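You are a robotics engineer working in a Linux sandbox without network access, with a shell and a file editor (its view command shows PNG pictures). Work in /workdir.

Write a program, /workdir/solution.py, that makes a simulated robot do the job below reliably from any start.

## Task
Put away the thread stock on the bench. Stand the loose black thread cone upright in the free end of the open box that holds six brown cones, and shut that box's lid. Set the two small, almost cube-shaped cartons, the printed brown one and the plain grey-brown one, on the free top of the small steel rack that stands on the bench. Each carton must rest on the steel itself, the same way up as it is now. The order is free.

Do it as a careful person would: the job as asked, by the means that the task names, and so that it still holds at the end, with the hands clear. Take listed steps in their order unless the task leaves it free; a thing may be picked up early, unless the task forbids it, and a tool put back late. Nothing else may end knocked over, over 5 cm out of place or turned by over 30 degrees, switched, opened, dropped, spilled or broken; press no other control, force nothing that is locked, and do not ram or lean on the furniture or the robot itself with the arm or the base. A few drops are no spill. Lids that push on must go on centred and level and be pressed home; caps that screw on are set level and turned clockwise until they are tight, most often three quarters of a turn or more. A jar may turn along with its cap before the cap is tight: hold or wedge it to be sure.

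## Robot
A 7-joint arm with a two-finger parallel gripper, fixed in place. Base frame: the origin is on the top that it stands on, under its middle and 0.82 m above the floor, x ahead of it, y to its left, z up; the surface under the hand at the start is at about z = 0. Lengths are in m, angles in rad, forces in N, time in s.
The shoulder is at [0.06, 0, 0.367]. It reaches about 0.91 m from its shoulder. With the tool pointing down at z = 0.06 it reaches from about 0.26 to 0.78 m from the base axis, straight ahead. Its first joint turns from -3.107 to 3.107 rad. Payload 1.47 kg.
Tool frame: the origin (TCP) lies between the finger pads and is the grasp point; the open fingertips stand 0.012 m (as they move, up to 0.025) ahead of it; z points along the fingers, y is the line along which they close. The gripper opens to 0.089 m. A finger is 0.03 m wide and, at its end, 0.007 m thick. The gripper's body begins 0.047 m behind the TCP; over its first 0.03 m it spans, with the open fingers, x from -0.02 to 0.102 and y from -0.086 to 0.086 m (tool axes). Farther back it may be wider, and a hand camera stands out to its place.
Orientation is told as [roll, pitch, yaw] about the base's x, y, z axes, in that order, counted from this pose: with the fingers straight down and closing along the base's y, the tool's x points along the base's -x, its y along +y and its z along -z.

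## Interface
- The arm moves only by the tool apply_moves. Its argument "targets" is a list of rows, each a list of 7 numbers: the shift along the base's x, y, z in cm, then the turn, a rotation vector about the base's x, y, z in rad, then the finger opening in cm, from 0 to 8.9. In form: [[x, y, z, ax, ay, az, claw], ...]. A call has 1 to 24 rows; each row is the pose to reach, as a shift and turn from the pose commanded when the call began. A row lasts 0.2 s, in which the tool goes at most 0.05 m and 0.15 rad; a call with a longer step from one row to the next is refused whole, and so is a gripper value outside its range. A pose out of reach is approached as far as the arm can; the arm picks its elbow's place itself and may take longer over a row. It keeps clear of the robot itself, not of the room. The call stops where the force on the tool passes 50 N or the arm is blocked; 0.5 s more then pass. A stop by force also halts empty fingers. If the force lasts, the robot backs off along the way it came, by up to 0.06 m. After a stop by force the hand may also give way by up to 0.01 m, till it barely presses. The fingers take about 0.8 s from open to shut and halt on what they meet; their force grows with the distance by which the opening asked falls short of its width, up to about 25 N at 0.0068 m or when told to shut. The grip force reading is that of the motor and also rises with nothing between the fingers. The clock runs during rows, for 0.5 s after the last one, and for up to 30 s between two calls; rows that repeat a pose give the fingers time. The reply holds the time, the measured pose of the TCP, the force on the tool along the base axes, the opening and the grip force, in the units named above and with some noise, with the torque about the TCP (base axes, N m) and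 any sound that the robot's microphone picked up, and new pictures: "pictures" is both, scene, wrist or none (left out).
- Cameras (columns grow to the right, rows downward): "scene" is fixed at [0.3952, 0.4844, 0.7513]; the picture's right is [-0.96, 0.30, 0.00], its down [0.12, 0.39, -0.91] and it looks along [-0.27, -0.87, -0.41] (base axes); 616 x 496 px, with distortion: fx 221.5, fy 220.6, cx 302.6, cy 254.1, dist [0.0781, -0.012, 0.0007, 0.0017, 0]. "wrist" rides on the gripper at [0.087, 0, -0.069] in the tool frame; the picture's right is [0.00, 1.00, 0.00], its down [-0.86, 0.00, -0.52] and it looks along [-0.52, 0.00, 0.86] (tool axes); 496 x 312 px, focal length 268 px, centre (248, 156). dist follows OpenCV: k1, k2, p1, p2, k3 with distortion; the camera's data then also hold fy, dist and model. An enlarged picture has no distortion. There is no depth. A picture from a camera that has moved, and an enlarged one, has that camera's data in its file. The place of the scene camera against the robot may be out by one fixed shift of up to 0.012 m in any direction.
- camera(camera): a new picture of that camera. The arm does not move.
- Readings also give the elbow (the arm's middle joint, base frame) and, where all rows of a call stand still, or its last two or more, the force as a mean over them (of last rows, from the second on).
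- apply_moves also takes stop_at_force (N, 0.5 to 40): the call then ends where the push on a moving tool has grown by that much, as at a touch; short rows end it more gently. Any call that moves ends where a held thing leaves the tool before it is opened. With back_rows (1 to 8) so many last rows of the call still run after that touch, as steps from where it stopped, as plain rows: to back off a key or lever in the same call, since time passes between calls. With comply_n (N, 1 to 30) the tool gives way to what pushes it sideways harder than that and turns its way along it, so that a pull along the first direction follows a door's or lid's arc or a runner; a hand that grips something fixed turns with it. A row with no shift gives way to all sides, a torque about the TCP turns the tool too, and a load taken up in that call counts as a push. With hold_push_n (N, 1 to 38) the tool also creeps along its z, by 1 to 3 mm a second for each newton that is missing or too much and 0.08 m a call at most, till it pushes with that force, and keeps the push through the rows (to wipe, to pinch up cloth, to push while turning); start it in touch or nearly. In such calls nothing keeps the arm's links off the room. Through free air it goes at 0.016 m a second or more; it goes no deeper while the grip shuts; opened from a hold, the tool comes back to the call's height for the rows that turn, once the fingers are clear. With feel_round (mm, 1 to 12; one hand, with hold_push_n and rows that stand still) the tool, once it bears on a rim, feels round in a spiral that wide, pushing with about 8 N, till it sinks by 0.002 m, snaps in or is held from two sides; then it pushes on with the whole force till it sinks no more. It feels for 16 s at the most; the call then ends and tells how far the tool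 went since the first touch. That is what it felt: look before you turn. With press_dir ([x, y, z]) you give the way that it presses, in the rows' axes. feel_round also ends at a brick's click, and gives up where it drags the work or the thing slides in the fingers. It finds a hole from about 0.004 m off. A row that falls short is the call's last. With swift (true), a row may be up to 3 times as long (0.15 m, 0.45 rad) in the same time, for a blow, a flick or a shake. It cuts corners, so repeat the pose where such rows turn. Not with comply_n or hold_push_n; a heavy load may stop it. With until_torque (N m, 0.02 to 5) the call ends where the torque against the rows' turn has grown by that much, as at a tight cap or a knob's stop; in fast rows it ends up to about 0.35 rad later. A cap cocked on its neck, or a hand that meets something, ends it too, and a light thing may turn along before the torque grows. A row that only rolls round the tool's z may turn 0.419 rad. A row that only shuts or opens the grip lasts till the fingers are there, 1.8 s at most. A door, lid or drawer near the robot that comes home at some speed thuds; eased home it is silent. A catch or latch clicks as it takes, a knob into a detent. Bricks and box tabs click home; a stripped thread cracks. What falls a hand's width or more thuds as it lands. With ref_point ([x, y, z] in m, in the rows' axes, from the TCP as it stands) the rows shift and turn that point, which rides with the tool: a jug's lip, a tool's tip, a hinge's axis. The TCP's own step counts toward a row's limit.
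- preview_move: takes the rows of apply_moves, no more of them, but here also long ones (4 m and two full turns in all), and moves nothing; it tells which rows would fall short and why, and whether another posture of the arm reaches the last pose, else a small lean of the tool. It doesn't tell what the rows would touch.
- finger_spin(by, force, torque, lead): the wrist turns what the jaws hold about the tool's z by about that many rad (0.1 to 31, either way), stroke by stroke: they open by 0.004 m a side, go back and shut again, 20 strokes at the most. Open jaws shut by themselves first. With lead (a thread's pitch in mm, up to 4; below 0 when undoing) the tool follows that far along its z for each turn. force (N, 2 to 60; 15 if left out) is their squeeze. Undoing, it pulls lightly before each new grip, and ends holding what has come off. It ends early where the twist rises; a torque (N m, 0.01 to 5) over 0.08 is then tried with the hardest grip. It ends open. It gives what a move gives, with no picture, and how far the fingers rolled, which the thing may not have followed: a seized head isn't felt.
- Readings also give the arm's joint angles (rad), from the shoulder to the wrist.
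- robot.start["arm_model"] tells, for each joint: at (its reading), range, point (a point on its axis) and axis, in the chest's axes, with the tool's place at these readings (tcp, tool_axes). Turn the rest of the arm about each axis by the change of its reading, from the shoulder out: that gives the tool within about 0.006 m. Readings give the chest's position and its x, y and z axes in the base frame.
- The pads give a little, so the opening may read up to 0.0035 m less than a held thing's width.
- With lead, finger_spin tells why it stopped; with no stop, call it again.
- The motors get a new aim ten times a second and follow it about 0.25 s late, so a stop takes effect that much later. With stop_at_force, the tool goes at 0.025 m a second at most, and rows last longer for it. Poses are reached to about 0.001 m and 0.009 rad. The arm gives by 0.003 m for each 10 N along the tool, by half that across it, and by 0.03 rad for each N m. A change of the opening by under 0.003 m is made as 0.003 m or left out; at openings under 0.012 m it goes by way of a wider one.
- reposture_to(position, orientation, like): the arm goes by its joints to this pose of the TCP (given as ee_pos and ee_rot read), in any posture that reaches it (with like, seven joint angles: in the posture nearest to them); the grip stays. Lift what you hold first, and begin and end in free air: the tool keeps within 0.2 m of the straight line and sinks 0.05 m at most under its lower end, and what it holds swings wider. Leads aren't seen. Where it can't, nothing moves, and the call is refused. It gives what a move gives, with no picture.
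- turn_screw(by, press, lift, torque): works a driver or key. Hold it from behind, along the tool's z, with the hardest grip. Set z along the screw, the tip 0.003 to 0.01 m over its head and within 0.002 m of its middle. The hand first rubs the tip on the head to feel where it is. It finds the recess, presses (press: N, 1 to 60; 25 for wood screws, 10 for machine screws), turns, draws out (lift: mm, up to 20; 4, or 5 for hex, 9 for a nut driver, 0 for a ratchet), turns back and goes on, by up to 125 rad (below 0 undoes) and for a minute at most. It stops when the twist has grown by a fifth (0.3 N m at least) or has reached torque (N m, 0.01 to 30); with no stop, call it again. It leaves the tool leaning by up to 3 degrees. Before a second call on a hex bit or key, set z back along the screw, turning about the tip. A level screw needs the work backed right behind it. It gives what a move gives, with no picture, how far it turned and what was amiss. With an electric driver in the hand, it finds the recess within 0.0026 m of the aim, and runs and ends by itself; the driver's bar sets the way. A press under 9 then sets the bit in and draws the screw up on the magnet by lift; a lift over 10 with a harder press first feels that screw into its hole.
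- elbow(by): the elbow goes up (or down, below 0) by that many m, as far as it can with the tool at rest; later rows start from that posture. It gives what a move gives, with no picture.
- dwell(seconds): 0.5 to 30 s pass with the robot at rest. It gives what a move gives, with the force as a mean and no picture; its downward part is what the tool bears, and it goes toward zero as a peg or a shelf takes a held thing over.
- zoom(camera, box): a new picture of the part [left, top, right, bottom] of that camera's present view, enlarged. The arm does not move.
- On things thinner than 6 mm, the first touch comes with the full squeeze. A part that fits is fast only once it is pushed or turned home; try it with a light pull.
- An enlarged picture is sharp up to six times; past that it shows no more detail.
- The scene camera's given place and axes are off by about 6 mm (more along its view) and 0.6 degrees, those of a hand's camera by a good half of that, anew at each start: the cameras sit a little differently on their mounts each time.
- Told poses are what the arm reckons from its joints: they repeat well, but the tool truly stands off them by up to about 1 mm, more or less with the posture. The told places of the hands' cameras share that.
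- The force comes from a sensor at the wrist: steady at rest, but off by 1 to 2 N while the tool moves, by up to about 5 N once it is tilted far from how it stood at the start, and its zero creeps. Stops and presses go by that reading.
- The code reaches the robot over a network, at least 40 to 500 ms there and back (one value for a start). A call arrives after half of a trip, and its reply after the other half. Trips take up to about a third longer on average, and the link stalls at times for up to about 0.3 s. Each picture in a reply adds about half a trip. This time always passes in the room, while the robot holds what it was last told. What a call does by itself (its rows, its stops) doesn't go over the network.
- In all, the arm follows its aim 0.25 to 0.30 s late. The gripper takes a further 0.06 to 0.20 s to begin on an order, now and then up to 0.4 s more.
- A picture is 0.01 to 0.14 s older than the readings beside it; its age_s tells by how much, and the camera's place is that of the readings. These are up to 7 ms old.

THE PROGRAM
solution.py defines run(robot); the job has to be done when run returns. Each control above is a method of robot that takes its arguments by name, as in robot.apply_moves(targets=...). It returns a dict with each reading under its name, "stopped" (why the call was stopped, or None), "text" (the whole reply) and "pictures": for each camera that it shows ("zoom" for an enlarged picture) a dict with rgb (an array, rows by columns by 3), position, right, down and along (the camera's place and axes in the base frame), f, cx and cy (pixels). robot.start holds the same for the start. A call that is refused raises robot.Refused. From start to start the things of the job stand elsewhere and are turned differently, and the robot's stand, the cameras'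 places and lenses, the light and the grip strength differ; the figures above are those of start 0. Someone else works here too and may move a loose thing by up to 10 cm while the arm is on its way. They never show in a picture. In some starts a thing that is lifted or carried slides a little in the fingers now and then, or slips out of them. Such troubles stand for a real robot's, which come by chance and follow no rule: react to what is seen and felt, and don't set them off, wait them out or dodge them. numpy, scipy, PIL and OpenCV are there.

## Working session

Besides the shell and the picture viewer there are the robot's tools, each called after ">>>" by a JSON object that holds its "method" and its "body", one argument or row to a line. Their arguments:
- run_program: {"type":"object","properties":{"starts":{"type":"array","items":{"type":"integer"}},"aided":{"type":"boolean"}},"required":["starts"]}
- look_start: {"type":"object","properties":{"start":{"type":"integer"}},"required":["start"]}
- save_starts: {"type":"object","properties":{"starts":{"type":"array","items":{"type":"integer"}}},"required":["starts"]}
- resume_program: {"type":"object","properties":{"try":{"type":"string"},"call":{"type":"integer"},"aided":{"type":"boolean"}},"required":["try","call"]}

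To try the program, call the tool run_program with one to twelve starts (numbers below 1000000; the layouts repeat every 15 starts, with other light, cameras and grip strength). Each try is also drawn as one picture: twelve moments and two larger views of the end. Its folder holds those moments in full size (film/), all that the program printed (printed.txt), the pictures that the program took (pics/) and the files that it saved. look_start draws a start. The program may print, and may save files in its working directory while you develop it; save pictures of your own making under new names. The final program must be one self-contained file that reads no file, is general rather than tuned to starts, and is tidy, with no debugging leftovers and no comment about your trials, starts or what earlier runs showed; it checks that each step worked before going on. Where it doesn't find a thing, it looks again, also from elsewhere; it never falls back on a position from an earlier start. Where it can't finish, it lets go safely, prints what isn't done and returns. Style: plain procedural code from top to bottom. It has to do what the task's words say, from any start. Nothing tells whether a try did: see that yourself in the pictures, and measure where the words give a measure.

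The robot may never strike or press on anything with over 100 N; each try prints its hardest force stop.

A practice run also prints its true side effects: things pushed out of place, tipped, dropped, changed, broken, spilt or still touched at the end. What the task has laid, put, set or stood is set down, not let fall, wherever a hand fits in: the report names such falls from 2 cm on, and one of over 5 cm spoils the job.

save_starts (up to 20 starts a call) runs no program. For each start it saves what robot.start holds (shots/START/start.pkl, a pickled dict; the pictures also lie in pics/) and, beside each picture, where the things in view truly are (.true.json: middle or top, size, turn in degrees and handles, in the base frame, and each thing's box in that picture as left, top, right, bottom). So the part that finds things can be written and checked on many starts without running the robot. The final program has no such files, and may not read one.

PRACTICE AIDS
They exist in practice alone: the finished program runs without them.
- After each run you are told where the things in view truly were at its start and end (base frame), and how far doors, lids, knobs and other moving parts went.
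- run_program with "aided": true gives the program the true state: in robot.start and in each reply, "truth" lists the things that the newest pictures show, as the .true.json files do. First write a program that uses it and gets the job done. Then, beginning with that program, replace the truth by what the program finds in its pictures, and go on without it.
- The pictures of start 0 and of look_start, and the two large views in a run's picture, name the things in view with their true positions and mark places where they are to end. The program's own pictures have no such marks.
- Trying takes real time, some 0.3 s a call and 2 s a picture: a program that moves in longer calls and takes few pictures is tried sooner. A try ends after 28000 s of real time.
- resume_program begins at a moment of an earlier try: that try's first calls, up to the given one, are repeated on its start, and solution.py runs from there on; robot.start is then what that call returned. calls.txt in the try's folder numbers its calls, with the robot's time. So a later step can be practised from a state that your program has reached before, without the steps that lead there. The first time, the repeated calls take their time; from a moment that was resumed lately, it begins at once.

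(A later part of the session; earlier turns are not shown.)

>>> {"method": "run_program", "body": {
  "starts": [72,43,75,76,77,78,79,80,81,82,83,84],
  "aided": true
}}

```text
start 72: the program ran to its end; ended at 475 s after 200 calls; force stops 0; side effects: none; picture: runs/032_start72/film.png
truly, at the start (base frame, m): thread cone middle [0.5, -0.12, 0.042], turned 90.0 degrees; rack box 4 top [0.43, -0.27, 0.003], turned 90.0 degrees; lid middle [0.43, -0.337, 0.154], turned to 105.0 degrees (shut 0.0, open 130.0); Sitarvik thread box middle [0.16, -0.22, 0.05], turned 90.0 degrees; bench rack shelf top [0.062, -0.49, 0.27], turned 90.0 degrees; grey thread box middle [0.004, -0.205, 0.043], turned 133.0 degrees; lid middle [-0.096, -0.49, 0.366], turned to -0.0 degrees (shut 0.0, open 130.0); Sitarvik box of orange thread middle [-0.091, -0.49, 0.318], turned -180.0 degrees; lid middle [-0.315, -0.49, 0.366], turned to -0.0 degrees (shut 0.0, open 130.0); Sitarvik box of blue thread middle [-0.31, -0.49, 0.318], turned -180.0 degrees
truly, at the end (base frame, m): lid middle [0.43, -0.265, 0.096], turned to -0.0 degrees (shut 0.0, open 130.0); Sitarvik thread box middle [0.073, -0.531, 0.32], turned 90.0 degrees; bench rack shelf top [0.062, -0.49, 0.27], turned 90.0 degrees; grey thread box middle [0.069, -0.408, 0.313], turned 180.0 degrees; lid middle [-0.096, -0.49, 0.366], turned to -0.0 degrees (shut 0.0, open 130.0); Sitarvik box of orange thread middle [-0.091, -0.49, 0.318], turned -180.0 degrees; lid middle [-0.315, -0.49, 0.366], turned to -0.0 degrees (shut 0.0, open 130.0); Sitarvik box of blue thread middle [-0.31, -0.49, 0.318], turned -180.0 degrees
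truly, parts that move: lid turns from 0 (shut) to 130 (open) degrees: 105 at the start, -0 to 105 on the way, -0 at the end; lid turns from 0 (shut) to 130 (open) degrees: -0 at the start, -0 to -0 on the way, -0 at the end; lid turns from 0 (shut) to 130 (open) degrees: -0 at the start, -0 to -0 on the way, -0 at the end; lid turns from 0 (shut) to 130 (open) degrees: 105 at the start, -0 to 105 on the way, -0 at the end; sample drawer slides from 0 (shut) to 320 (open) mm: 0 at the start, 0 to 0 on the way, 0 at the end; lid turns from 0 (shut) to 130 (open) degrees: -0 at the start, -0 to -0 on the way, -0 at the end; lid turns from 0 (shut) to 130 (open) degrees: 105 at the start, 105 to 105 on the way, 105 at the end; lid turns from 0 (shut) to 130 (open) degrees: -0 at the start, -0 to -0 on the way, -0 at the end
black cone: the black cone does not stand where it should
plain grey carton: the plain grey carton is not between the fingers
The job is done.

start 43: the program ran to its end; ended at 515 s after 183 calls; force stops 0; side effects: none; picture: runs/032_start43/film.png
truly, at the start (base frame, m): thread cone middle [0.6, -0.12, 0.042], turned 90.0 degrees; rack box 4 top [0.53, -0.27, 0.003], turned 90.0 degrees; lid middle [0.53, -0.337, 0.154], turned to 105.0 degrees (shut 0.0, open 130.0); Sitarvik thread box middle [0.198, -0.224, 0.05], turned 6.0 degrees; bench rack shelf top [0.162, -0.49, 0.27], turned 90.0 degrees; grey thread box middle [0.09, -0.22, 0.043], turned 90.0 degrees; thread cone middle [0.53, -0.295, 0.048], turned -122.0 degrees; thread cone middle [0.53, -0.247, 0.048], turned -85.0 degrees
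truly, at the end (base frame, m): lid middle [0.53, -0.265, 0.096], turned to -0.0 degrees (shut 0.0, open 130.0); Sitarvik thread box middle [0.176, -0.531, 0.32], turned -90.0 degrees; bench rack shelf top [0.162, -0.49, 0.27], turned 90.0 degrees; grey thread box middle [0.171, -0.408, 0.313], turned 180.0 degrees; lid middle [0.004, -0.49, 0.366], turned to -0.0 degrees (shut 0.0, open 130.0); thread cone middle [-0.014, -0.39, 0.318], turned -143.0 degrees; Sitarvik box of orange thread middle [0.009, -0.49, 0.318], turned -180.0 degrees; lid middle [-0.215, -0.49, 0.366], turned to -0.0 degrees (shut 0.0, open 130.0); Sitarvik box of blue thread middle [-0.21, -0.49, 0.318], turned -180.0 degrees
truly, parts that move: lid turns from 0 (shut) to 130 (open) degrees: 105 at the start, -0 to 105 on the way, -0 at the end; lid turns from 0 (shut) to 130 (open) degrees: 105 at the start, -0 to 105 on the way, -0 at the end; lid turns from 0 (shut) to 130 (open) degrees: -0 at the start, -0 to -0 on the way, -0 at the end; lid turns from 0 (shut) to 130 (open) degrees: -0 at the start, -0 to -0 on the way, -0 at the end; sample drawer slides from 0 (shut) to 320 (open) mm: 0 at the start, 0 to 0 on the way, 0 at the end; lid turns from 0 (shut) to 130 (open) degrees: -0 at the start, -0 to -0 on the way, -0 at the end; lid turns from 0 (shut) to 130 (open) degrees: -0 at the start, -0 to -0 on the way, -0 at the end; stationery drawer slides from 0 (shut) to 320 (open) mm: 0 at the start, 0 to 0 on the way, 0 at the end
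printed brown carton: it does not stand where it should
The job is done.

start 75: the program ran to its end; ended at 490 s after 195 calls; force stops 0; side effects: none; picture: runs/032_start75/film.png
truly, at the start (base frame, m): thread cone middle [0.55, -0.12, 0.042], turned 90.0 degrees; lid middle [0.48, -0.337, 0.154], turned to 105.0 degrees (shut 0.0, open 130.0); Sitarvik thread box middle [0.163, -0.221, 0.05], turned 41.0 degrees; bench rack shelf top [0.112, -0.49, 0.27], turned 90.0 degrees; grey thread box middle [0.04, -0.22, 0.043], turned 90.0 degrees
truly, at the end (base frame, m): lid middle [0.48, -0.265, 0.096], turned to -0.0 degrees (shut 0.0, open 130.0); Sitarvik thread box middle [0.123, -0.53, 0.32], turned 90.0 degrees; bench rack shelf top [0.112, -0.49, 0.27], turned 90.0 degrees; grey thread box middle [0.121, -0.408, 0.313], turned 180.0 degrees; lid middle [-0.046, -0.49, 0.366], turned to -0.0 degrees (shut 0.0, open 130.0); Sitarvik box of orange thread middle [-0.041, -0.49, 0.318], turned -180.0 degrees; Sitarvik box of blue thread middle [-0.26, -0.49, 0.318], turned -180.0 degrees
truly, parts that move: lid turns from 0 (shut) to 130 (open) degrees: 105 at the start, -0 to 105 on the way, -0 at the end; lid turns from 0 (shut) to 130 (open) degrees: 105 at the start, -0 to 105 on the way, -0 at the end; lid turns from 0 (shut) to 130 (open) degrees: -0 at the start, -0 to -0 on the way, -0 at the end; lid turns from 0 (shut) to 130 (open) degrees: -0 at the start, -0 to -0 on the way, -0 at the end; lid turns from 0 (shut) to 130 (open) degrees: -0 at the start, -0 to -0 on the way, -0 at the end; sample drawer slides from 0 (shut) to 320 (open) mm: 0 at the start, 0 to 0 on the way, 0 at the end; lid turns from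 0 (shut) to 130 (open) degrees: -0 at the start, -0 to -0 on the way, -0 at the end; stationery drawer slides from 0 (shut) to 320 (open) mm: 0 at the start, 0 to 0 on the way, 0 at the end
The job is done.

start 76: the program ran to its end; ended at 803 s after 327 calls; force stops 0; side effects: none; picture: runs/032_start76/film.png
truly, at the start (base frame, m): thread cone middle [0.6, -0.12, 0.042], turned 90.0 degrees; rack box 4 top [0.53, -0.27, 0.003], turned 90.0 degrees; lid middle [0.53, -0.337, 0.154], turned to 105.0 degrees (shut 0.0, open 130.0); Sitarvik thread box middle [0.196, -0.233, 0.05], turned 5.0 degrees; bench rack shelf top [0.162, -0.49, 0.27], turned 90.0 degrees; grey thread box middle [0.072, -0.22, 0.043], turned 90.0 degrees; lid middle [0.004, -0.49, 0.366], turned to -0.0 degrees (shut 0.0, open 130.0); thread cone middle [-0.014, -0.39, 0.318], turned -143.0 degrees; Sitarvik box of orange thread middle [0.009, -0.49, 0.318], turned -180.0 degrees
truly, at the end (base frame, m): lid middle [0.53, -0.265, 0.096], turned to -0.0 degrees (shut 0.0, open 130.0); Sitarvik thread box middle [0.176, -0.529, 0.32], turned 89.0 degrees; bench rack shelf top [0.162, -0.49, 0.27], turned 90.0 degrees; grey thread box middle [0.174, -0.408, 0.313], turned 1.0 degrees; lid middle [0.004, -0.49, 0.366], turned to -0.0 degrees (shut 0.0, open 130.0); thread cone middle [-0.014, -0.39, 0.318], turned -143.0 degrees; Sitarvik box of orange thread middle [0.009, -0.49, 0.318], turned -180.0 degrees; Sitarvik box of blue thread middle [-0.21, -0.49, 0.318], turned -180.0 degrees
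truly, parts that move: lid turns from 0 (shut) to 130 (open) degrees: 105 at the start, -0 to 105 on the way, -0 at the end; lid turns from 0 (shut) to 130 (open) degrees: -0 at the start, -0 to -0 on the way, -0 at the end; lid turns from 0 (shut) to 130 (open) degrees: -0 at the start, -0 to -0 on the way, -0 at the end; lid turns from 0 (shut) to 130 (open) degrees: 105 at the start, -0 to 105 on the way, -0 at the end; lid turns from 0 (shut) to 130 (open) degrees: -0 at the start, -0 to -0 on the way, -0 at the end; lid turns from 0 (shut) to 130 (open) degrees: -0 at the start, -0 to -0 on the way, -0 at the end; sample drawer slides from 0 (shut) to 320 (open) mm: 0 at the start, 0 to 0 on the way, 0 at the end; lid turns from 0 (shut) to 130 (open) degrees: -0 at the start, -0 to -0 on the way, -0 at the end
black cone: the black cone does not stand where it should
black cone: the black cone is not between the fingers
black cone: the black cone is not between the fingers
black cone: stopped in row 3: the held thing left the tool; the commanded pose is now the measured one
The job is done.

start 77: the program ran to its end; ended at 611 s after 294 calls; force stops 0; side effects: none; picture: runs/032_start77/film.png
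truly, at the start (base frame, m): thread cone middle [0.55, -0.12, 0.042], turned 90.0 degrees; rack box 4 top [0.48, -0.27, 0.003], turned 90.0 degrees; lid middle [0.48, -0.337, 0.154], turned to 105.0 degrees (shut 0.0, open 130.0); Sitarvik thread box middle [0.183, -0.22, 0.05], turned 102.0 degrees; bench rack shelf top [0.112, -0.49, 0.27], turned 90.0 degrees; grey thread box middle [0.04, -0.22, 0.043], turned 90.0 degrees
truly, at the end (base frame, m): lid middle [0.48, -0.265, 0.096], turned to -0.0 degrees (shut 0.0, open 130.0); Sitarvik thread box middle [0.125, -0.529, 0.32], turned 90.0 degrees; bench rack shelf top [0.112, -0.49, 0.27], turned 90.0 degrees; grey thread box middle [0.12, -0.408, 0.313], turned 0.0 degrees; lid middle [-0.046, -0.49, 0.366], turned to -0.0 degrees (shut 0.0, open 130.0); thread cone middle [-0.064, -0.39, 0.318], turned -143.0 degrees; Sitarvik box of orange thread middle [-0.041, -0.49, 0.318], turned -180.0 degrees; lid middle [-0.265, -0.49, 0.366], turned to -0.0 degrees (shut 0.0, open 130.0); Sitarvik box of blue thread middle [-0.26, -0.49, 0.318], turned -180.0 degrees
truly, parts that move: lid turns from 0 (shut) to 130 (open) degrees: 105 at the start, -0 to 105 on the way, -0 at the end; lid turns from 0 (shut) to 130 (open) degrees: 105 at the start, -0 to 105 on the way, -0 at the end; lid turns from 0 (shut) to 130 (open) degrees: -0 at the start, -0 to -0 on the way, -0 at the end; lid turns from 0 (shut) to 130 (open) degrees: -0 at the start, -0 to -0 on the way, -0 at the end; lid turns from 0 (shut) to 130 (open) degrees: -0 at the start, -0 to -0 on the way, -0 at the end; sample drawer slides from 0 (shut) to 320 (open) mm: 0 at the start, 0 to 0 on the way, 0 at the end; lid turns from 0 (shut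) to 130 (open) degrees: 105 at the start, 105 to 105 on the way, 105 at the end; lid turns from 0 (shut) to 130 (open) degrees: -0 at the start, -0 to -0 on the way, -0 at the end
plain grey carton: it does not stand where it should
The job is done.

start 78: the program ran to its end; ended at 360 s after 135 calls; force stops 0; side effects: none; picture: runs/032_start78/film.png
truly, at the start (base frame, m): thread cone middle [0.12, 0.75, 0.042], turned 180.0 degrees; rack box 4 top [0.27, 0.68, 0.003], turned 180.0 degrees; lid middle [0.337, 0.68, 0.154], turned to 105.0 degrees (shut 0.0, open 130.0); Sitarvik thread box middle [0.22, 0.41, 0.05], turned 180.0 degrees; bench rack shelf top [0.49, 0.312, 0.27], turned 180.0 degrees; grey thread box middle [0.205, 0.272, 0.043], turned 149.0 degrees; thread cone middle [0.39, 0.136, 0.318], turned -53.0 degrees; lid middle [0.49, 0.153, 0.366], turned to -0.0 degrees (shut 0.0, open 130.0); Sitarvik box of orange thread middle [0.49, 0.159, 0.318], turned -90.0 degrees
truly, at the end (base frame, m): lid middle [0.265, 0.68, 0.096], turned to -0.0 degrees (shut 0.0, open 130.0); Sitarvik thread box middle [0.529, 0.319, 0.32], turned -180.0 degrees; bench rack shelf top [0.49, 0.312, 0.27], turned 180.0 degrees; grey thread box middle [0.407, 0.321, 0.313], turned 90.0 degrees; lid middle [0.49, 0.153, 0.366], turned to -0.0 degrees (shut 0.0, open 130.0); Sitarvik box of orange thread middle [0.49, 0.159, 0.318], turned -90.0 degrees; lid middle [0.49, -0.066, 0.366], turned to -0.0 degrees (shut 0.0, open 130.0); Sitarvik box of blue thread middle [0.49, -0.06, 0.318], turned -90.0 degrees
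truly, parts that move: lid turns from 0 (shut) to 130 (open) degrees: 105 at the start, -0 to 105 on the way, -0 at the end; lid turns from 0 (shut) to 130 (open) degrees: -0 at the start, -0 to -0 on the way, -0 at the end; lid turns from 0 (shut) to 130 (open) degrees: -0 at the start, -0 to -0 on the way, -0 at the end; lid turns from 0 (shut) to 130 (open) degrees: -0 at the start, -0 to -0 on the way, -0 at the end; lid turns from 0 (shut) to 130 (open) degrees: 105 at the start, -0 to 105 on the way, -0 at the end; lid turns from 0 (shut) to 130 (open) degrees: -0 at the start, -0 to -0 on the way, -0 at the end; lid turns from 0 (shut) to 130 (open) degrees: -0 at the start, -0 to -0 on the way, -0 at the end
The job is done.

start 79: the program ran to its end; ended at 424 s after 173 calls; force stops 0; side effects: none; picture: runs/032_start79/film.png
truly, at the start (base frame, m): thread cone middle [0.12, 0.75, 0.042], turned -180.0 degrees; lid middle [0.337, 0.68, 0.154], turned to 105.0 degrees (shut 0.0, open 130.0); Sitarvik thread box middle [0.22, 0.41, 0.05], turned -180.0 degrees; bench rack shelf top [0.49, 0.312, 0.27], turned -180.0 degrees; grey thread box middle [0.204, 0.276, 0.043], turned 155.0 degrees
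truly, at the end (base frame, m): lid middle [0.265, 0.681, 0.096], turned to -0.0 degrees (shut 0.0, open 130.0); Sitarvik thread box middle [0.528, 0.32, 0.32], turned 180.0 degrees; bench rack shelf top [0.49, 0.312, 0.27], turned -180.0 degrees; grey thread box middle [0.405, 0.322, 0.313], turned 91.0 degrees; lid middle [0.49, 0.154, 0.366], turned to -0.0 degrees (shut 0.0, open 130.0); Sitarvik box of orange thread middle [0.49, 0.159, 0.318], turned -90.0 degrees; lid middle [0.49, -0.065, 0.366], turned to -0.0 degrees (shut 0.0, open 130.0); Sitarvik box of blue thread middle [0.49, -0.06, 0.318], turned -90.0 degrees
truly, parts that move: lid turns from 0 (shut) to 130 (open) degrees: 105 at the start, -0 to 105 on the way, -0 at the end; lid turns from 0 (shut) to 130 (open) degrees: 105 at the start, -0 to 105 on the way, -0 at the end; lid turns from 0 (shut) to 130 (open) degrees: -0 at the start, -0 to -0 on the way, -0 at the end; lid turns from 0 (shut) to 130 (open) degrees: -0 at the start, -0 to -0 on the way, -0 at the end; lid turns from 0 (shut) to 130 (open) degrees: -0 at the start, -0 to -0 on the way, -0 at the end; lid turns from 0 (shut) to 130 (open) degrees: -0 at the start, -0 to -0 on the way, -0 at the end; lid turns from 0 (shut) to 130 (open) degrees: -0 at the start, -0 to -0 on the way, -0 at the end; lid turns from 0 (shut) to 130 (open) degrees: -0 at the start, -0 to -0 on the way, -0 at the end
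printed brown carton: it does not stand where it should
The job is done.

start 80: the program ran to its end; ended at 414 s after 175 calls; force stops 0; side effects: none; picture: runs/032_start80/film.png
truly, at the start (base frame, m): thread cone middle [0.55, -0.12, 0.042], turned 90.0 degrees; rack box 4 top [0.48, -0.27, 0.003], turned 90.0 degrees; lid middle [0.48, -0.337, 0.154], turned to 105.0 degrees (shut 0.0, open 130.0); Sitarvik thread box middle [0.225, -0.217, 0.05], turned 127.0 degrees; bench rack shelf top [0.112, -0.49, 0.27], turned 90.0 degrees; grey thread box middle [0.04, -0.22, 0.043], turned 90.0 degrees; lid middle [-0.046, -0.49, 0.366], turned to -0.0 degrees (shut 0.0, open 130.0); thread cone middle [-0.064, -0.39, 0.318], turned -143.0 degrees; Sitarvik box of orange thread middle [-0.041, -0.49, 0.318], turned -180.0 degrees; lid middle [-0.265, -0.49, 0.366], turned to -0.0 degrees (shut 0.0, open 130.0)
truly, at the end (base frame, m): lid middle [0.48, -0.265, 0.096], turned to -0.0 degrees (shut 0.0, open 130.0); Sitarvik thread box middle [0.122, -0.53, 0.32], turned 90.0 degrees; bench rack shelf top [0.112, -0.49, 0.27], turned 90.0 degrees; grey thread box middle [0.12, -0.406, 0.313], turned 179.0 degrees; lid middle [-0.046, -0.49, 0.366], turned to -0.0 degrees (shut 0.0, open 130.0); thread cone middle [-0.064, -0.39, 0.318], turned -143.0 degrees; Sitarvik box of orange thread middle [-0.041, -0.49, 0.318], turned -180.0 degrees; lid middle [-0.265, -0.49, 0.366], turned to -0.0 degrees (shut 0.0, open 130.0); Sitarvik box of blue thread middle [-0.26, -0.49, 0.318], turned -180.0 degrees
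truly, parts that move: lid turns from 0 (shut) to 130 (open) degrees: 105 at the start, -0 to 105 on the way, -0 at the end; lid turns from 0 (shut) to 130 (open) degrees: -0 at the start, -0 to -0 on the way, -0 at the end; lid turns from 0 (shut) to 130 (open) degrees: -0 at the start, -0 to -0 on the way, -0 at the end; lid turns from 0 (shut) to 130 (open) degrees: 105 at the start, -0 to 105 on the way, -0 at the end; lid turns from 0 (shut) to 130 (open) degrees: -0 at the start, -0 to -0 on the way, -0 at the end; lid turns from 0 (shut) to 130 (open) degrees: -0 at the start, -0 to -0 on the way, -0 at the end; sample drawer slides from 0 (shut) to 320 (open) mm: 0 at the start, 0 to 0 on the way, 0 at the end; lid turns from 0 (shut) to 130 (open) degrees: 105 at the start, 105 to 105 on the way, 105 at the end
printed brown carton: the printed brown carton is not between the fingers
The job is done.

start 81: the program ran to its end; ended at 439 s after 166 calls; force stops 0; side effects: none; picture: runs/032_start81/film.png
truly, at the start (base frame, m): thread cone middle [0.12, 0.75, 0.042], turned 180.0 degrees; lid middle [0.337, 0.68, 0.154], turned to 105.0 degrees (shut 0.0, open 130.0); Sitarvik thread box middle [0.22, 0.41, 0.05], turned 180.0 degrees; bench rack shelf top [0.49, 0.312, 0.27], turned 180.0 degrees; grey thread box middle [0.201, 0.278, 0.043], turned 8.0 degrees; lid middle [0.49, 0.153, 0.366], turned to -0.0 degrees (shut 0.0, open 130.0); Sitarvik box of orange thread middle [0.49, 0.159, 0.318], turned -90.0 degrees; lid middle [0.49, -0.066, 0.366], turned to -0.0 degrees (shut 0.0, open 130.0); Sitarvik box of blue thread middle [0.49, -0.06, 0.318], turned -90.0 degrees
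truly, at the end (base frame, m): lid middle [0.265, 0.68, 0.096], turned to -0.0 degrees (shut 0.0, open 130.0); Sitarvik thread box middle [0.528, 0.323, 0.32], turned -180.0 degrees; bench rack shelf top [0.49, 0.312, 0.27], turned 180.0 degrees; grey thread box middle [0.407, 0.318, 0.313], turned -90.0 degrees; lid middle [0.49, 0.153, 0.366], turned to -0.0 degrees (shut 0.0, open 130.0); Sitarvik box of orange thread middle [0.49, 0.159, 0.318], turned -90.0 degrees; lid middle [0.49, -0.066, 0.366], turned to -0.0 degrees (shut 0.0, open 130.0); Sitarvik box of blue thread middle [0.49, -0.06, 0.318], turned -90.0 degrees
truly, parts that move: lid turns from 0 (shut) to 130 (open) degrees: 105 at the start, -0 to 105 on the way, -0 at the end; lid turns from 0 (shut) to 130 (open) degrees: -0 at the start, -0 to -0 on the way, -0 at the end; lid turns from 0 (shut) to 130 (open) degrees: -0 at the start, -0 to -0 on the way, -0 at the end; lid turns from 0 (shut) to 130 (open) degrees: -0 at the start, -0 to -0 on the way, -0 at the end; lid turns from 0 (shut) to 130 (open) degrees: -0 at the start, -0 to -0 on the way, -0 at the end; lid turns from 0 (shut) to 130 (open) degrees: 105 at the start, -0 to 105 on the way, -0 at the end; lid turns from 0 (shut) to 130 (open) degrees: -0 at the start, -0 to -0 on the way, -0 at the end; lid turns from 0 (shut) to 130 (open) degrees: -0 at the start, -0 to -0 on the way, -0 at the end
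plain grey carton: it does not stand where it should
The job is done.

start 82: the program ran to its end; ended at 522 s after 221 calls; force stops 0; side effects: none; picture: runs/032_start82/film.png
truly, at the start (base frame, m): thread cone middle [0.12, 0.25, 0.042], turned 180.0 degrees; rack box 4 top [0.27, 0.18, 0.003], turned 180.0 degrees; lid middle [0.337, 0.18, 0.154], turned to 105.0 degrees (shut 0.0, open 130.0); Sitarvik thread box middle [0.224, -0.097, 0.05], turned 74.0 degrees; bench rack shelf top [0.49, -0.188, 0.27], turned 180.0 degrees; grey thread box middle [0.21, -0.24, 0.043], turned 171.0 degrees
truly, at the end (base frame, m): lid middle [0.265, 0.18, 0.096], turned to -0.0 degrees (shut 0.0, open 130.0); Sitarvik thread box middle [0.409, -0.177, 0.32], turned 0.0 degrees; bench rack shelf top [0.49, -0.188, 0.27], turned 180.0 degrees; grey thread box middle [0.529, -0.178, 0.313], turned 90.0 degrees; lid middle [0.49, -0.347, 0.366], turned to -0.0 degrees (shut 0.0, open 130.0); Sitarvik box of orange thread middle [0.49, -0.341, 0.318], turned -90.0 degrees; lid middle [0.49, -0.566, 0.366], turned to -0.0 degrees (shut 0.0, open 130.0)
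truly, parts that move: lid turns from 0 (shut) to 130 (open) degrees: 105 at the start, -0 to 105 on the way, -0 at the end; lid turns from 0 (shut) to 130 (open) degrees: 105 at the start, -0 to 105 on the way, -0 at the end; lid turns from 0 (shut) to 130 (open) degrees: -0 at the start, -0 to -0 on the way, -0 at the end; lid turns from 0 (shut) to 130 (open) degrees: -0 at the start, -0 to -0 on the way, -0 at the end; lid turns from 0 (shut) to 130 (open) degrees: -0 at the start, -0 to -0 on the way, -0 at the end; lid turns from 0 (shut) to 130 (open) degrees: -0 at the start, -0 to -0 on the way, -0 at the end; lid turns from 0 (shut) to 130 (open) degrees: -0 at the start, -0 to -0 on the way, -0 at the end
printed brown carton: the printed brown carton is not between the fingers
The job is done.

start 83: the program ran to its end; ended at 514 s after 194 calls; force stops 0; side effects: none; picture: runs/032_start83/film.png
truly, at the start (base frame, m): thread cone middle [0.55, -0.12, 0.042], turned 90.0 degrees; lid middle [0.48, -0.337, 0.154], turned to 105.0 degrees (shut 0.0, open 130.0); Sitarvik thread box middle [0.219, -0.211, 0.05], turned 171.0 degrees; bench rack shelf top [0.112, -0.49, 0.27], turned 90.0 degrees; grey thread box middle [0.056, -0.222, 0.043], turned 139.0 degrees
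truly, at the end (base frame, m): lid middle [0.48, -0.265, 0.096], turned to -0.0 degrees (shut 0.0, open 130.0); Sitarvik thread box middle [0.124, -0.53, 0.32], turned 90.0 degrees; bench rack shelf top [0.112, -0.49, 0.27], turned 90.0 degrees; grey thread box middle [0.121, -0.407, 0.313], turned 180.0 degrees; lid middle [-0.046, -0.49, 0.366], turned to -0.0 degrees (shut 0.0, open 130.0); Sitarvik box of orange thread middle [-0.041, -0.49, 0.318], turned -180.0 degrees; lid middle [-0.265, -0.49, 0.366], turned to -0.0 degrees (shut 0.0, open 130.0); Sitarvik box of blue thread middle [-0.26, -0.49, 0.318], turned -180.0 degrees
truly, parts that move: lid turns from 0 (shut) to 130 (open) degrees: 105 at the start, -0 to 105 on the way, -0 at the end; lid turns from 0 (shut) to 130 (open) degrees: 105 at the start, -0 to 105 on the way, -0 at the end; lid turns from 0 (shut) to 130 (open) degrees: -0 at the start, -0 to -0 on the way, -0 at the end; lid turns from 0 (shut) to 130 (open) degrees: -0 at the start, -0 to -0 on the way, -0 at the end; lid turns from 0 (shut) to 130 (open) degrees: -0 at the start, -0 to -0 on the way, -0 at the end; lid turns from 0 (shut) to 130 (open) degrees: -0 at the start, -0 to -0 on the way, -0 at the end; lid turns from 0 (shut) to 130 (open) degrees: 105 at the start, 105 to 105 on the way, 105 at the end; lid turns from 0 (shut) to 130 (open) degrees: -0 at the start, -0 to -0 on the way, -0 at the end
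The job is done.

start 84: the program ran to its end; ended at 528 s after 241 calls; force stops 0; side effects: none; picture: runs/032_start84/film.png
truly, at the start (base frame, m): thread cone middle [0.55, -0.12, 0.042], turned 90.0 degrees; lid middle [0.48, -0.337, 0.154], turned to 105.0 degrees (shut 0.0, open 130.0); Sitarvik thread box middle [0.17, -0.224, 0.05], turned -71.0 degrees; bench rack shelf top [0.112, -0.49, 0.27], turned 90.0 degrees; grey thread box middle [0.021, -0.219, 0.043], turned 110.0 degrees
truly, at the end (base frame, m): lid middle [0.48, -0.265, 0.096], turned to -0.0 degrees (shut 0.0, open 130.0); Sitarvik thread box middle [0.123, -0.53, 0.32], turned -90.0 degrees; bench rack shelf top [0.112, -0.49, 0.27], turned 90.0 degrees; grey thread box middle [0.124, -0.408, 0.313], turned 180.0 degrees; lid middle [-0.046, -0.49, 0.366], turned to -0.0 degrees (shut 0.0, open 130.0); Sitarvik box of orange thread middle [-0.041, -0.49, 0.318], turned -180.0 degrees
truly, parts that move: lid turns from 0 (shut) to 130 (open) degrees: 105 at the start, -0 to 105 on the way, -0 at the end; lid turns from 0 (shut) to 130 (open) degrees: 105 at the start, -0 to 105 on the way, -0 at the end; lid turns from 0 (shut) to 130 (open) degrees: -0 at the start, -0 to -0 on the way, -0 at the end; lid turns from 0 (shut) to 130 (open) degrees: -0 at the start, -0 to -0 on the way, -0 at the end; lid turns from 0 (shut) to 130 (open) degrees: -0 at the start, -0 to -0 on the way, -0 at the end; sample drawer slides from 0 (shut) to 320 (open) mm: 0 at the start, 0 to 0 on the way, 0 at the end; lid turns from 0 (shut) to 130 (open) degrees: -0 at the start, -0 to -0 on the way, -0 at the end; stationery drawer slides from 0 (shut) to 320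 (open) mm: 0 at the start, 0 to 0 on the way, 0 at the end
black cone: the black cone does not stand where it should
The job is done.
```

```bash
cd /workdir; grep -c "BUMPED" runs/032_*/log.txt | tr '\n' ' '; echo; grep -H "BUMPED\|blocked\|fell short" runs/032_*/log.txt | cut -c1-170 | head -20; for d in runs/032_*; do echo $d $(grep "TRUTH thread cone" $d/log.txt | tail -1); done; grep -v "^  \[\|confirm_\|find_things\|surface_h\|route" runs/032_start76/log.txt | cut -c1-150 | head -60
```

```text
runs/032_start43/log.txt:0 runs/032_start72/log.txt:0 runs/032_start75/log.txt:0 runs/032_start76/log.txt:0 runs/032_start77/log.txt:0 runs/032_start78/log.txt:0 runs/032_start79/log.txt:0 runs/032_start80/log.txt:0 runs/032_start81/log.txt:0 runs/032_start82/log.txt:0 runs/032_start83/log.txt:0 runs/032_start84/log.txt:0 
runs/032_start43 TRUTH thread cone ([0.456, -0.27, 0.045], -121.0, 0, None)
runs/032_start72 TRUTH thread cone ([0.356, -0.272, 0.045], 89.0, 0, None)
runs/032_start75 TRUTH thread cone ([0.408, -0.27, 0.045], -120.0, 0, None)
runs/032_start76 TRUTH thread cone ([0.453, -0.269, 0.045], 157.0, 0, None)
runs/032_start77 TRUTH thread cone ([0.405, -0.269, 0.045], -121.0, 0, None)
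runs/032_start78 TRUTH thread cone ([0.27, 0.606, 0.045], 120.0, 0, None)
runs/032_start79 TRUTH thread cone ([0.27, 0.606, 0.045], 120.0, 0, None)
runs/032_start80 TRUTH thread cone ([0.407, -0.27, 0.045], -120.0, 0, None)
runs/032_start81 TRUTH thread cone ([0.27, 0.605, 0.045], 120.0, 0, None)
runs/032_start82 TRUTH thread cone ([0.271, 0.106, 0.045], -90.0, 0, None)
runs/032_start83 TRUTH thread cone ([0.405, -0.272, 0.045], -150.0, 0, None)
runs/032_start84 TRUTH thread cone ([0.406, -0.269, 0.045], -107.0, 0, None)
      TRUTH thread cone ([0.6, -0.12, 0.042], 90.0, 0, None)
      TRUTH lid ([0.53, -0.323, 0.098], None, None, 105.0)
      TRUTH Sitarvik thread box ([0.196, -0.233, 0.05], 5.0, 0, None)
      TRUTH grey thread box ([0.072, -0.22, 0.043], 90.0, 0, None)
> plan_cone (5.4s) (np.float64(0.0063), '[ 0.6035 -0.1168  0.068 ] head=-60 lean=-0.00 J=[-0.    0.58  0.84]')
      TRUTH thread cone ([0.606, -0.118, 0.042], 90.0, 0, None)
      TRUTH thread cone ([0.655, -0.105, 0.019], 108.0, 96, None)
black cone: the black cone does not stand where it should
> find_lying_cone (6.0s) {'score': 0.7439069747924805, 'top': array([ 0.6575, -0.1008,  0.038 ]), 'angle': np.float64(3.420845333908886)}
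> plan_cone_rescue (2.1s) (np.float64(0.027589274485611704), '[ 0.6575 -0.1008  0.0333] head=-164 lean=0.55 J=[1.63 0.21 1.15]', np.float64(-1.0))
> find_lying_cone (0.6s) {'score': 0.642156183719635, 'top': array([ 0.6545, -0.1078,  0.038 ]), 'angle': np.float64(3.420845333908886)}
> find_lying_cone (0.6s) {'score': 0.5586719512939453, 'top': array([ 0.6541, -0.1065,  0.038 ]), 'angle': np.float64(3.420845333908886)}
      TRUTH thread cone ([0.681, -0.097, 0.019], 109.0, 96, None)
black cone: the black cone is not between the fingers
> find_lying_cone (5.6s) {'score': 0.7862622737884521, 'top': array([ 0.6835, -0.0914,  0.038 ]), 'angle': np.float64(3.490658503988659)}
> plan_cone_rescue (1.8s) (np.float64(0.01037830989890719), '[ 0.6835 -0.0914  0.0315] head=20 lean=-0.95 J=[ 2.24  0.62 -2.72]', np.float64(0.6))
> find_lying_cone (0.5s) {'score': 0.7651523351669312, 'top': array([ 0.6935, -0.0904,  0.038 ]), 'angle': np.float64(0.2792526803190927)}
> find_lying_cone (0.5s) {'score': 0.7658738493919373, 'top': array([ 0.6883, -0.0927,  0.038 ]), 'angle': np.float64(0.2792526803190927)}
      TRUTH thread cone ([0.68, -0.094, 0.019], 112.0, 96, None)
      TRUTH thread cone ([0.686, -0.09, 0.019], 110.0, 96, None)
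black cone: the black cone is not between the fingers
> find_lying_cone (5.3s) {'score': 0.8117640018463135, 'top': array([ 0.6889, -0.0862,  0.038 ]), 'angle': np.float64(3.490658503988659)}
> plan_cone_rescue (2.0s) (np.float64(0.00477113714061006), '[ 0.6889 -0.0862  0.0303] head=20 lean=-1.05 J=[ 2.31  0.75 -2.8 ]', np.float64(0.6))
> find_lying_cone (0.5s) {'score': 0.6900627017021179, 'top': array([ 0.7019, -0.0852,  0.038 ]), 'angle': np.float64(0.3490658503988659)}
> find_lying_cone (0.6s) {'score': 0.7327079176902771, 'top': array([ 0.6991, -0.0845,  0.038 ]), 'angle': np.float64(3.490658503988659)}
      TRUTH thread cone ([0.685, -0.088, 0.019], 113.0, 96, None)
      TRUTH thread cone ([0.684, -0.089, 0.139], 113.0, 96, None)
> plan_cone_parking (1.2s) [ 0.499  -0.0613  0.0407] head=0 lean=0.60 J=[-0.06  1.22 -0.08]
      TRUTH thread cone ([0.644, -0.084, 0.136], 107.0, 77, None)
      TRUTH thread cone ([0.587, -0.078, 0.131], 97.0, 51, None)
      TRUTH thread cone ([0.536, -0.069, 0.13], 89.0, 26, None)
      TRUTH thread cone ([0.486, -0.062, 0.128], 81.0, 3, None)
      TRUTH thread cone ([0.486, -0.062, 0.066], 81.0, 3, None)
      TRUTH thread cone ([0.486, -0.061, 0.042], 81.0, 2, None)
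      TRUTH thread cone ([0.487, -0.059, 0.042], 81.0, 0, None)
> set_down (0.0s) [ 0.499  -0.0613  0.0407] head=0 lean=0.60 J=[-0.06  1.22 -0.08]
black cone: stopped in row 3: the held thing left the tool; the commanded pose is now the measured one
      TRUTH thread cone ([0.49, -0.059, 0.043], 83.0, 4, None)
      TRUTH thread cone ([0.487, -0.059, 0.042], 72.0, 0, None)
> plan_cone (3.8s) (np.float64(0.0034), '[ 0.4879 -0.0573  0.068 ] head=0 lean=0.10 J=[-0.03  0.5  -0.1 ]')
      TRUTH thread cone ([0.487, -0.057, 0.042], 72.0, 1, None)
      TRUTH thread cone ([0.486, -0.058, 0.159], 69.0, 0, None)
      TRUTH thread cone ([0.486, -0.058, 0.199], 69.0, 0, None)
      TRUTH thread cone ([0.456, -0.269, 0.196], 157.0, 1, None)
      TRUTH thread cone ([0.458, -0.269, 0.19], 157.0, 0, None)
      TRUTH thread cone ([0.453, -0.27, 0.175], 157.0, 0, None)
      TRUTH thread cone ([0.454, -0.27, 0.112], 157.0, 0, None)
      TRUTH thread cone ([0.453, -0.269, 0.045], 157.0, 0, None)
> set_down (0.0s) [ 0.4532 -0.2692  0.071 ] head=90 lean=0.10 J=[-0.24  0.35 -1.94]
> plan_lid_sweep (0.7s) ('[ 0.5264 -0.4019  0.1912] head=90 lean=0.00 J=[ 0.    0.96 -2.28]', array([ 0.5273, -0.2371,  0.15  ]))
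      TRUTH lid ([0.53, -0.323, 0.098], None, None, 14.6)
> plan_carton (1.2s) ('printed brown carton', np.float64(0.0105), '[ 0.1963 -0.2341  0.075 ] head=96 lean=0.10 J=[-1.08  0.02 -1.86]', array([-0.,  0.
> plan_carton (2.3s) ('plain grey carton', np.float64(0.0005), '[ 0.0722 -0.2208  0.06  ] head=-87 lean=-0.00 J=[ 0.02 -0.05  0.  ]', array([-0.,  0.,
> plan_carton (1.2s) ('printed brown carton', np.float64(0.0105), '[ 0.1963 -0.2341  0.075 ] head=96 lean=0.10 J=[-1.08  0.02 -1.86]', array([-0.,  0.
      TRUTH Sitarvik thread box ([0.194, -0.233, 0.169], 5.0, 0, None)
      TRUTH Sitarvik thread box ([0.272, -0.254, 0.189], 5.0, 0, None)
> leave_nook (0.4s) [ 0.2718 -0.2538  0.214 ]
      TRUTH Sitarvik thread box ([0.271, -0.254, 0.389], 5.0, 0, None)
      TRUTH Sitarvik thread box ([0.25, -0.394, 0.389], -136.0, 1, None)
      TRUTH Sitarvik thread box ([0.176, -0.53, 0.389], 88.0, 0, None)
```

```bash
cd /workdir; for k in 1 2; do n=$(grep -n "^black cone: the black cone is not between" runs/032_start76/log.txt | sed -n ${k}p | cut -d: -f1); sed -n "$((n-7)),${n}p" runs/032_start76/log.txt | cut -c1-125,175-290; echo; done; n=$(grep -n "held thing left the tool" runs/032_start76/log.txt | head -1 | cut -d: -f1); sed -n "$((n-8)),$((n+2))p" runs/032_start76/log.txt | cut -c1-130; grep -n -B1 -A2 "0.685, -0.088, 0.019" runs/032_start76/log.txt | cut -c1-130
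```

```text
  [114] t=275.3 pos=[0.624, -0.1167, 0.0923] rot=[0.001, -0.553, 0.278] F=[0.0, 0.4, 0.3] w=0.0583 g=0.0 J=[-0.246, 0.616, 0.
  [115] t=276.3 pos=[0.6239, -0.1168, 0.0925] rot=[0.001, -0.553, 0.278] F=[-0.1, 0.3, 0.2] w=0.0583 g=0.1 J=[-0.246, 0.616, 
> find_lying_cone (0.6s) {'score': 0.5586719512939453, 'top': array([ 0.6541, -0.1065,  0.038 ]), 'angle': np.float64(3.42084
  [116] t=281.0 pos=[0.6591, -0.1055, 0.0338] rot=[-0.007, -0.548, 0.283] F=[-0.2, 0.4, 0.1] w=0.0583 g=0.1 J=[-0.22, 0.843, 
  [117] t=282.6 pos=[0.6591, -0.1054, 0.0338] rot=[-0.007, -0.548, 0.283] F=[-0.1, 0.6, 0.1] w=0.0437 g=27.8 J=[-0.22, 0.843,
  [118] t=284.9 pos=[0.6585, -0.1054, 0.1296] rot=[-0.005, -0.55, 0.281] F=[-0.3, 0.5, 0.0] w=0.0204 g=0.1 J=[-0.115, 0.585, w 8: the held thing left the tool; the commanded pose is now the measured one
      TRUTH thread cone ([0.681, -0.097, 0.019], 109.0, 96, None)
black cone: the black cone is not between the fingers

  [163] t=382.4 pos=[0.6307, -0.1126, 0.0726] rot=[-0.005, 0.946, -2.796] F=[-0.4, 1.1, 0.4] w=0.058 g=0.0 J=[-0.284, 0.696, 
> find_lying_cone (0.5s) {'score': 0.7658738493919373, 'top': array([ 0.6883, -0.0927,  0.038 ]), 'angle': np.float64(0.27925
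  [164] t=387.3 pos=[0.6847, -0.0946, 0.0314] rot=[0.0, 0.955, -2.791] F=[-0.3, 1.3, 0.4] w=0.058 g=0.1 J=[-0.222, 0.901, -0.
  [165] t=388.9 pos=[0.6848, -0.0943, 0.0314] rot=[0.0, 0.955, -2.791] F=[-0.4, 1.3, 0.5] w=0.0432 g=27.8 J=[-0.222, 0.901, -
      TRUTH thread cone ([0.68, -0.094, 0.019], 112.0, 96, None)
  [166] t=390.7 pos=[0.6849, -0.0942, 0.089] rot=[-0.002, 0.953, -2.793] F=[-0.3, 1.3, 0.4] w=0.0199 g=0.0 J=[-0.236, 0.747, row 5: the held thing left the tool; the commanded pose is now the measured one
      TRUTH thread cone ([0.686, -0.09, 0.019], 110.0, 96, None)
black cone: the black cone is not between the fingers

  [112] t=269.0 pos=[0.5814, -0.1222, 0.162] rot=[0.004, -0.557, 0.277] F=[0.1, 0.4, 0.1] w=0.0583 g=0.0 J=[-0.23, 0.337, 0.017, 2
  [113] t=270.0 pos=[0.5812, -0.1221, 0.1616] rot=[0.004, -0.555, 0.277] F=[0.1, 0.2, 0.1] w=0.0583 g=0.1 J=[-0.23, 0.337, 0.021, 
> find_lying_cone (0.6s) {'score': 0.642156183719635, 'top': array([ 0.6545, -0.1078,  0.038 ]), 'angle': np.float64(3.42084533390
  [114] t=275.3 pos=[0.624, -0.1167, 0.0923] rot=[0.001, -0.553, 0.278] F=[0.0, 0.4, 0.3] w=0.0583 g=0.0 J=[-0.246, 0.616, 0.08, 2
  [115] t=276.3 pos=[0.6239, -0.1168, 0.0925] rot=[0.001, -0.553, 0.278] F=[-0.1, 0.3, 0.2] w=0.0583 g=0.1 J=[-0.246, 0.616, 0.079
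> find_lying_cone (0.6s) {'score': 0.5586719512939453, 'top': array([ 0.6541, -0.1065,  0.038 ]), 'angle': np.float64(3.4208453339
  [116] t=281.0 pos=[0.6591, -0.1055, 0.0338] rot=[-0.007, -0.548, 0.283] F=[-0.2, 0.4, 0.1] w=0.0583 g=0.1 J=[-0.22, 0.843, 0.101
  [117] t=282.6 pos=[0.6591, -0.1054, 0.0338] rot=[-0.007, -0.548, 0.283] F=[-0.1, 0.6, 0.1] w=0.0437 g=27.8 J=[-0.22, 0.843, 0.10
  [118] t=284.9 pos=[0.6585, -0.1054, 0.1296] rot=[-0.005, -0.55, 0.281] F=[-0.3, 0.5, 0.0] w=0.0204 g=0.1 J=[-0.115, 0.585, -0.03
      TRUTH thread cone ([0.681, -0.097, 0.019], 109.0, 96, None)
black cone: the black cone is not between the fingers
313-  [214] t=501.5 pos=[0.69, -0.088, 0.0299] rot=[0.005, 1.047, -2.786] F=[-0.5, 1.7, 0.6] w=0.0432 g=27.9 J=[-0.23, 0.929, -0.0
314:      TRUTH thread cone ([0.685, -0.088, 0.019], 113.0, 96, None)
315-  [215] t=504.3 pos=[0.6892, -0.088, 0.1502] rot=[0.003, 1.049, -2.787] F=[-0.4, 1.5, -0.4] w=0.0432 g=28.0 J=[-0.209, 0.609, 
316-      TRUTH thread cone ([0.684, -0.089, 0.139], 113.0, 96, None)
```

```bash
cd /workdir; cat dev/d22.py; python3 dev/d22.py 2>&1 | tail -60 | cut -c1-200
```

```text
import glob,re,ast
import numpy as np
for d in sorted(glob.glob('runs/01[89]*')+glob.glob('runs/02[2-9]*')+glob.glob('runs/0[3-9]*')):
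    try: L=open(d+'/log.txt').read().split('\n')
    except Exception: continue
    for i,l in enumerate(L):
        m=re.match(r'(printed|plain).* is not between',l)
        if m:
            k=max(j for j in range(i) if L[j].startswith('  ['))
            g=max(j for j in range(i) if L[j].startswith('> confirm_outline'))
            t0=float(re.search(r't=(\S+)',[x for x in L[g:] if x.startswith('  [')][1])[1])
            p=re.search(r't=(\S+) pos=(\[.*?\]) rot=(\[.*?\])',L[k]); rot=ast.literal_eval(p[3])
            nm='Sitarvik' if m[1]=='printed' else 'grey'
            nxt=[x for x in L[k:k+45] if 'TRUTH '+nm in x]
            print(d[5:],m[1][:5],'dt %.1f'%(float(p[1])-t0),np.round(ast.literal_eval(p[2]),2),'tilt %.2f'%np.hypot(*rot[:2]),'->',nxt[0].split('box')[1] if nxt else '')
018_start19 print dt 8.4 [0.33 0.4  0.42] tilt 0.01 ->  ([0.18, 0.408, 0.038], -85.0, 90, None)
018_start20 print dt 5.7 [ 0.22 -0.22  0.31] tilt 0.01 ->  ([0.203, -0.246, 0.05], 133.0, 0, None)
018_start20 plain dt 2.2 [ 0.08 -0.26  0.15] tilt 0.00 ->  ([0.081, -0.259, 0.043], 93.0, 0, None)
018_start26 print dt 9.9 [ 0.17 -0.28  0.42] tilt 0.00 ->  ([0.166, -0.28, 0.05], 160.0, 0, None)
018_start26 plain dt 7.8 [ 0.04 -0.22  0.5 ] tilt 0.11 ->  ([0.118, -0.212, 0.044], 79.0, 2, None)
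019_start41 plain dt 1.8 [ 0.04 -0.22  0.14] tilt 0.00 ->  ([0.039, -0.222, 0.043], 88.0, 0, None)
019_start42 print dt 8.3 [ 0.16 -0.22  0.52] tilt 0.01 ->  ([0.16, -0.221, 0.05], 90.0, 0, None)
019_start46 print dt 5.5 [ 0.2  -0.23  0.3 ] tilt 0.01 ->  ([0.2, -0.237, 0.05], 5.0, 0, None)
023_start55 plain dt 9.3 [ 0.1  -0.38  0.39] tilt 0.08 ->  ([0.124, -0.396, 0.313], 1.0, 0, None)
023_start55 plain dt 0.0 [ 0.13 -0.39  0.33] tilt 0.01 ->  ([0.124, -0.393, 0.313], 1.0, 0, None)
023_start55 plain dt 0.0 [ 0.13 -0.39  0.33] tilt 0.00 ->  ([0.124, -0.39, 0.313], 1.0, 0, None)
023_start55 plain dt 0.0 [ 0.13 -0.38  0.33] tilt 0.00 ->  ([0.124, -0.386, 0.313], 2.0, 0, None)
023_start55 plain dt 0.0 [ 0.12 -0.39  0.33] tilt 0.00 ->  ([0.124, -0.388, 0.313], 2.0, 0, None)
023_start55 plain dt 0.0 [ 0.12 -0.38  0.33] tilt 0.00 ->  ([0.124, -0.384, 0.313], 2.0, 0, None)
023_start55 plain dt 0.0 [ 0.12 -0.38  0.33] tilt 0.00 ->  ([0.123, -0.38, 0.313], 2.0, 0, None)
023_start55 plain dt 0.0 [ 0.12 -0.38  0.33] tilt 0.01 ->  ([0.123, -0.382, 0.313], 2.0, 0, None)
023_start58 plain dt 2.2 [ 0.09 -0.22  0.16] tilt 0.00 ->  ([0.091, -0.223, 0.043], 92.0, 0, None)
023_start58 plain dt 8.8 [ 0.09 -0.22  0.28] tilt 0.01 ->  ([0.091, -0.222, 0.043], 87.0, 0, None)
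023_start60 plain dt 10.3 [ 0.04 -0.22  0.31] tilt 0.01 ->  ([0.037, -0.219, 0.043], 90.0, 0, None)
025_start60 print dt 13.0 [ 0.16 -0.22  0.41] tilt 0.00 ->  ([0.162, -0.219, 0.05], 41.0, 0, None)
025_start60 plain dt 2.7 [ 0.04 -0.22  0.16] tilt 0.01 ->  ([0.04, -0.226, 0.043], 84.0, 0, None)
025_start60 plain dt 2.7 [ 0.04 -0.22  0.17] tilt 0.01 ->  ([0.039, -0.221, 0.043], 85.0, 0, None)
026_start68 print dt 5.5 [ 0.22 -0.21  0.36] tilt 0.16 ->  ([0.202, -0.2, 0.05], 163.0, 0, None)
026_start71 plain dt 1.9 [ 0.04 -0.22  0.14] tilt 0.01 ->  ([0.041, -0.221, 0.162], 89.0, 0, None)
026_start72 print dt 14.9 [ 0.07 -0.53  0.39] tilt 0.00 ->  ([0.074, -0.53, 0.32], 92.0, 0, None)
026_start72 print dt 2.5 [ 0.07 -0.53  0.46] tilt 0.00 ->  ([0.074, -0.523, 0.32], 94.0, 0, None)
026_start72 print dt 4.9 [ 0.08 -0.52  0.48] tilt 0.00 ->  ([0.074, -0.522, 0.32], 94.0, 0, None)
026_start72 print dt 11.6 [ 0.07 -0.52  0.47] tilt 0.01 ->  ([0.086, -0.569, 0.308], -86.0, 90, None)
026_start73 plain dt 6.3 [ 0.09 -0.22  0.22] tilt 0.05 ->  ([0.085, -0.194, 0.043], 97.0, 0, None)
026_start73 plain dt 2.1 [ 0.08 -0.19  0.16] tilt 0.10 ->  ([0.084, -0.194, 0.162], 97.0, 0, None)
030_start72 plain dt 2.4 [ 0.01 -0.21  0.18] tilt 0.10 ->  ([0.01, -0.215, 0.043], 139.0, 0, None)
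030_start72 plain dt 2.1 [ 0.02 -0.23  0.15] tilt 0.01 ->  ([0.012, -0.221, 0.043], 138.0, 0, None)
032_start72 plain dt 2.1 [ 0.01 -0.21  0.16] tilt 0.09 ->  ([0.007, -0.212, 0.043], 137.0, 0, None)
032_start80 print dt 2.3 [ 0.22 -0.22  0.19] tilt 0.01 ->  ([0.224, -0.217, 0.169], 127.0, 0, None)
032_start82 print dt 8.2 [ 0.26 -0.17  0.41] tilt 0.20 ->  ([0.265, -0.168, 0.05], 76.0, 0, None)
```

```bash
cd /workdir; cat > dev/d26.py <<'EOF'
import glob,re,ast
import numpy as np
n=0
for d in sorted(glob.glob('runs/01[89]*')+glob.glob('runs/02[2-6]*')+glob.glob('runs/03[2-9]*')+glob.glob('runs/0[4-9]*')):
    try: L=open(d+'/log.txt').read().split('\n')
    except Exception: continue
    n+=1
    for i,l in enumerate(L):
        if re.match(r'black cone: the black cone is not between',l):
            k=max(j for j in range(i) if L[j].startswith('  ['))
            p=re.search(r't=(\S+) pos=(\[.*?\]) rot=(\[.*?\])',L[k])
            nxt=[x for x in L[k:k+30] if 'TRUTH thread cone' in x]
            print(d[5:],np.round(ast.literal_eval(p[2]),2),'->',nxt[-1].split('cone')[1] if nxt else '', 'DONE' if 'The job is done.' in L else 'NOT')
print(n)
EOF
python3 dev/d26.py
```

```text
018_start20 [ 0.55 -0.12  0.13] ->  ([0.548, -0.12, 0.042], 91.0, 0, None) DONE
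018_start40 [ 0.55 -0.12  0.19] ->  ([0.549, -0.118, 0.042], 92.0, 0, None) DONE
018_start40 [ 0.55 -0.12  0.23] ->  ([0.544, -0.115, 0.042], 95.0, 0, None) DONE
019_start41 [ 0.55 -0.12  0.18] ->  ([0.548, -0.12, 0.042], 93.0, 0, None) DONE
019_start42 [ 0.5  -0.12  0.14] ->  DONE
019_start46 [ 0.6  -0.12  0.19] ->  ([0.601, -0.12, 0.042], 92.0, 0, None) DONE
019_start52 [0.12 0.25 0.15] ->  DONE
019_start52 [0.12 0.25 0.12] ->  DONE
023_start63 [0.07 0.83 0.15] ->  ([0.073, 0.841, 0.042], -178.0, 0, None) DONE
023_start63 [0.11 0.6  0.18] ->  ([0.107, 0.6, 0.042], 107.0, 0, None) DONE
023_start64 [0.11 0.79 0.1 ] ->  ([0.111, 0.804, 0.019], -166.0, 96, None) DONE
023_start64 [0.11 0.81 0.09] ->  ([0.106, 0.806, 0.019], -162.0, 96, None) DONE
023_start64 [0.1  0.57 0.12] ->  ([0.094, 0.555, 0.019], 127.0, 96, None) DONE
026_start67 [0.12 0.25 0.16] ->  DONE
026_start71 [ 0.51 -0.18  0.23] ->  ([0.523, -0.159, 0.042], 119.0, 0, None) DONE
026_start71 [ 0.52 -0.16  0.14] ->  ([0.524, -0.159, 0.042], 117.0, 0, None) DONE
032_start76 [ 0.66 -0.11  0.13] ->  ([0.681, -0.097, 0.019], 109.0, 96, None) DONE
032_start76 [ 0.68 -0.09  0.09] ->  ([0.686, -0.09, 0.019], 110.0, 96, None) DONE
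63
```

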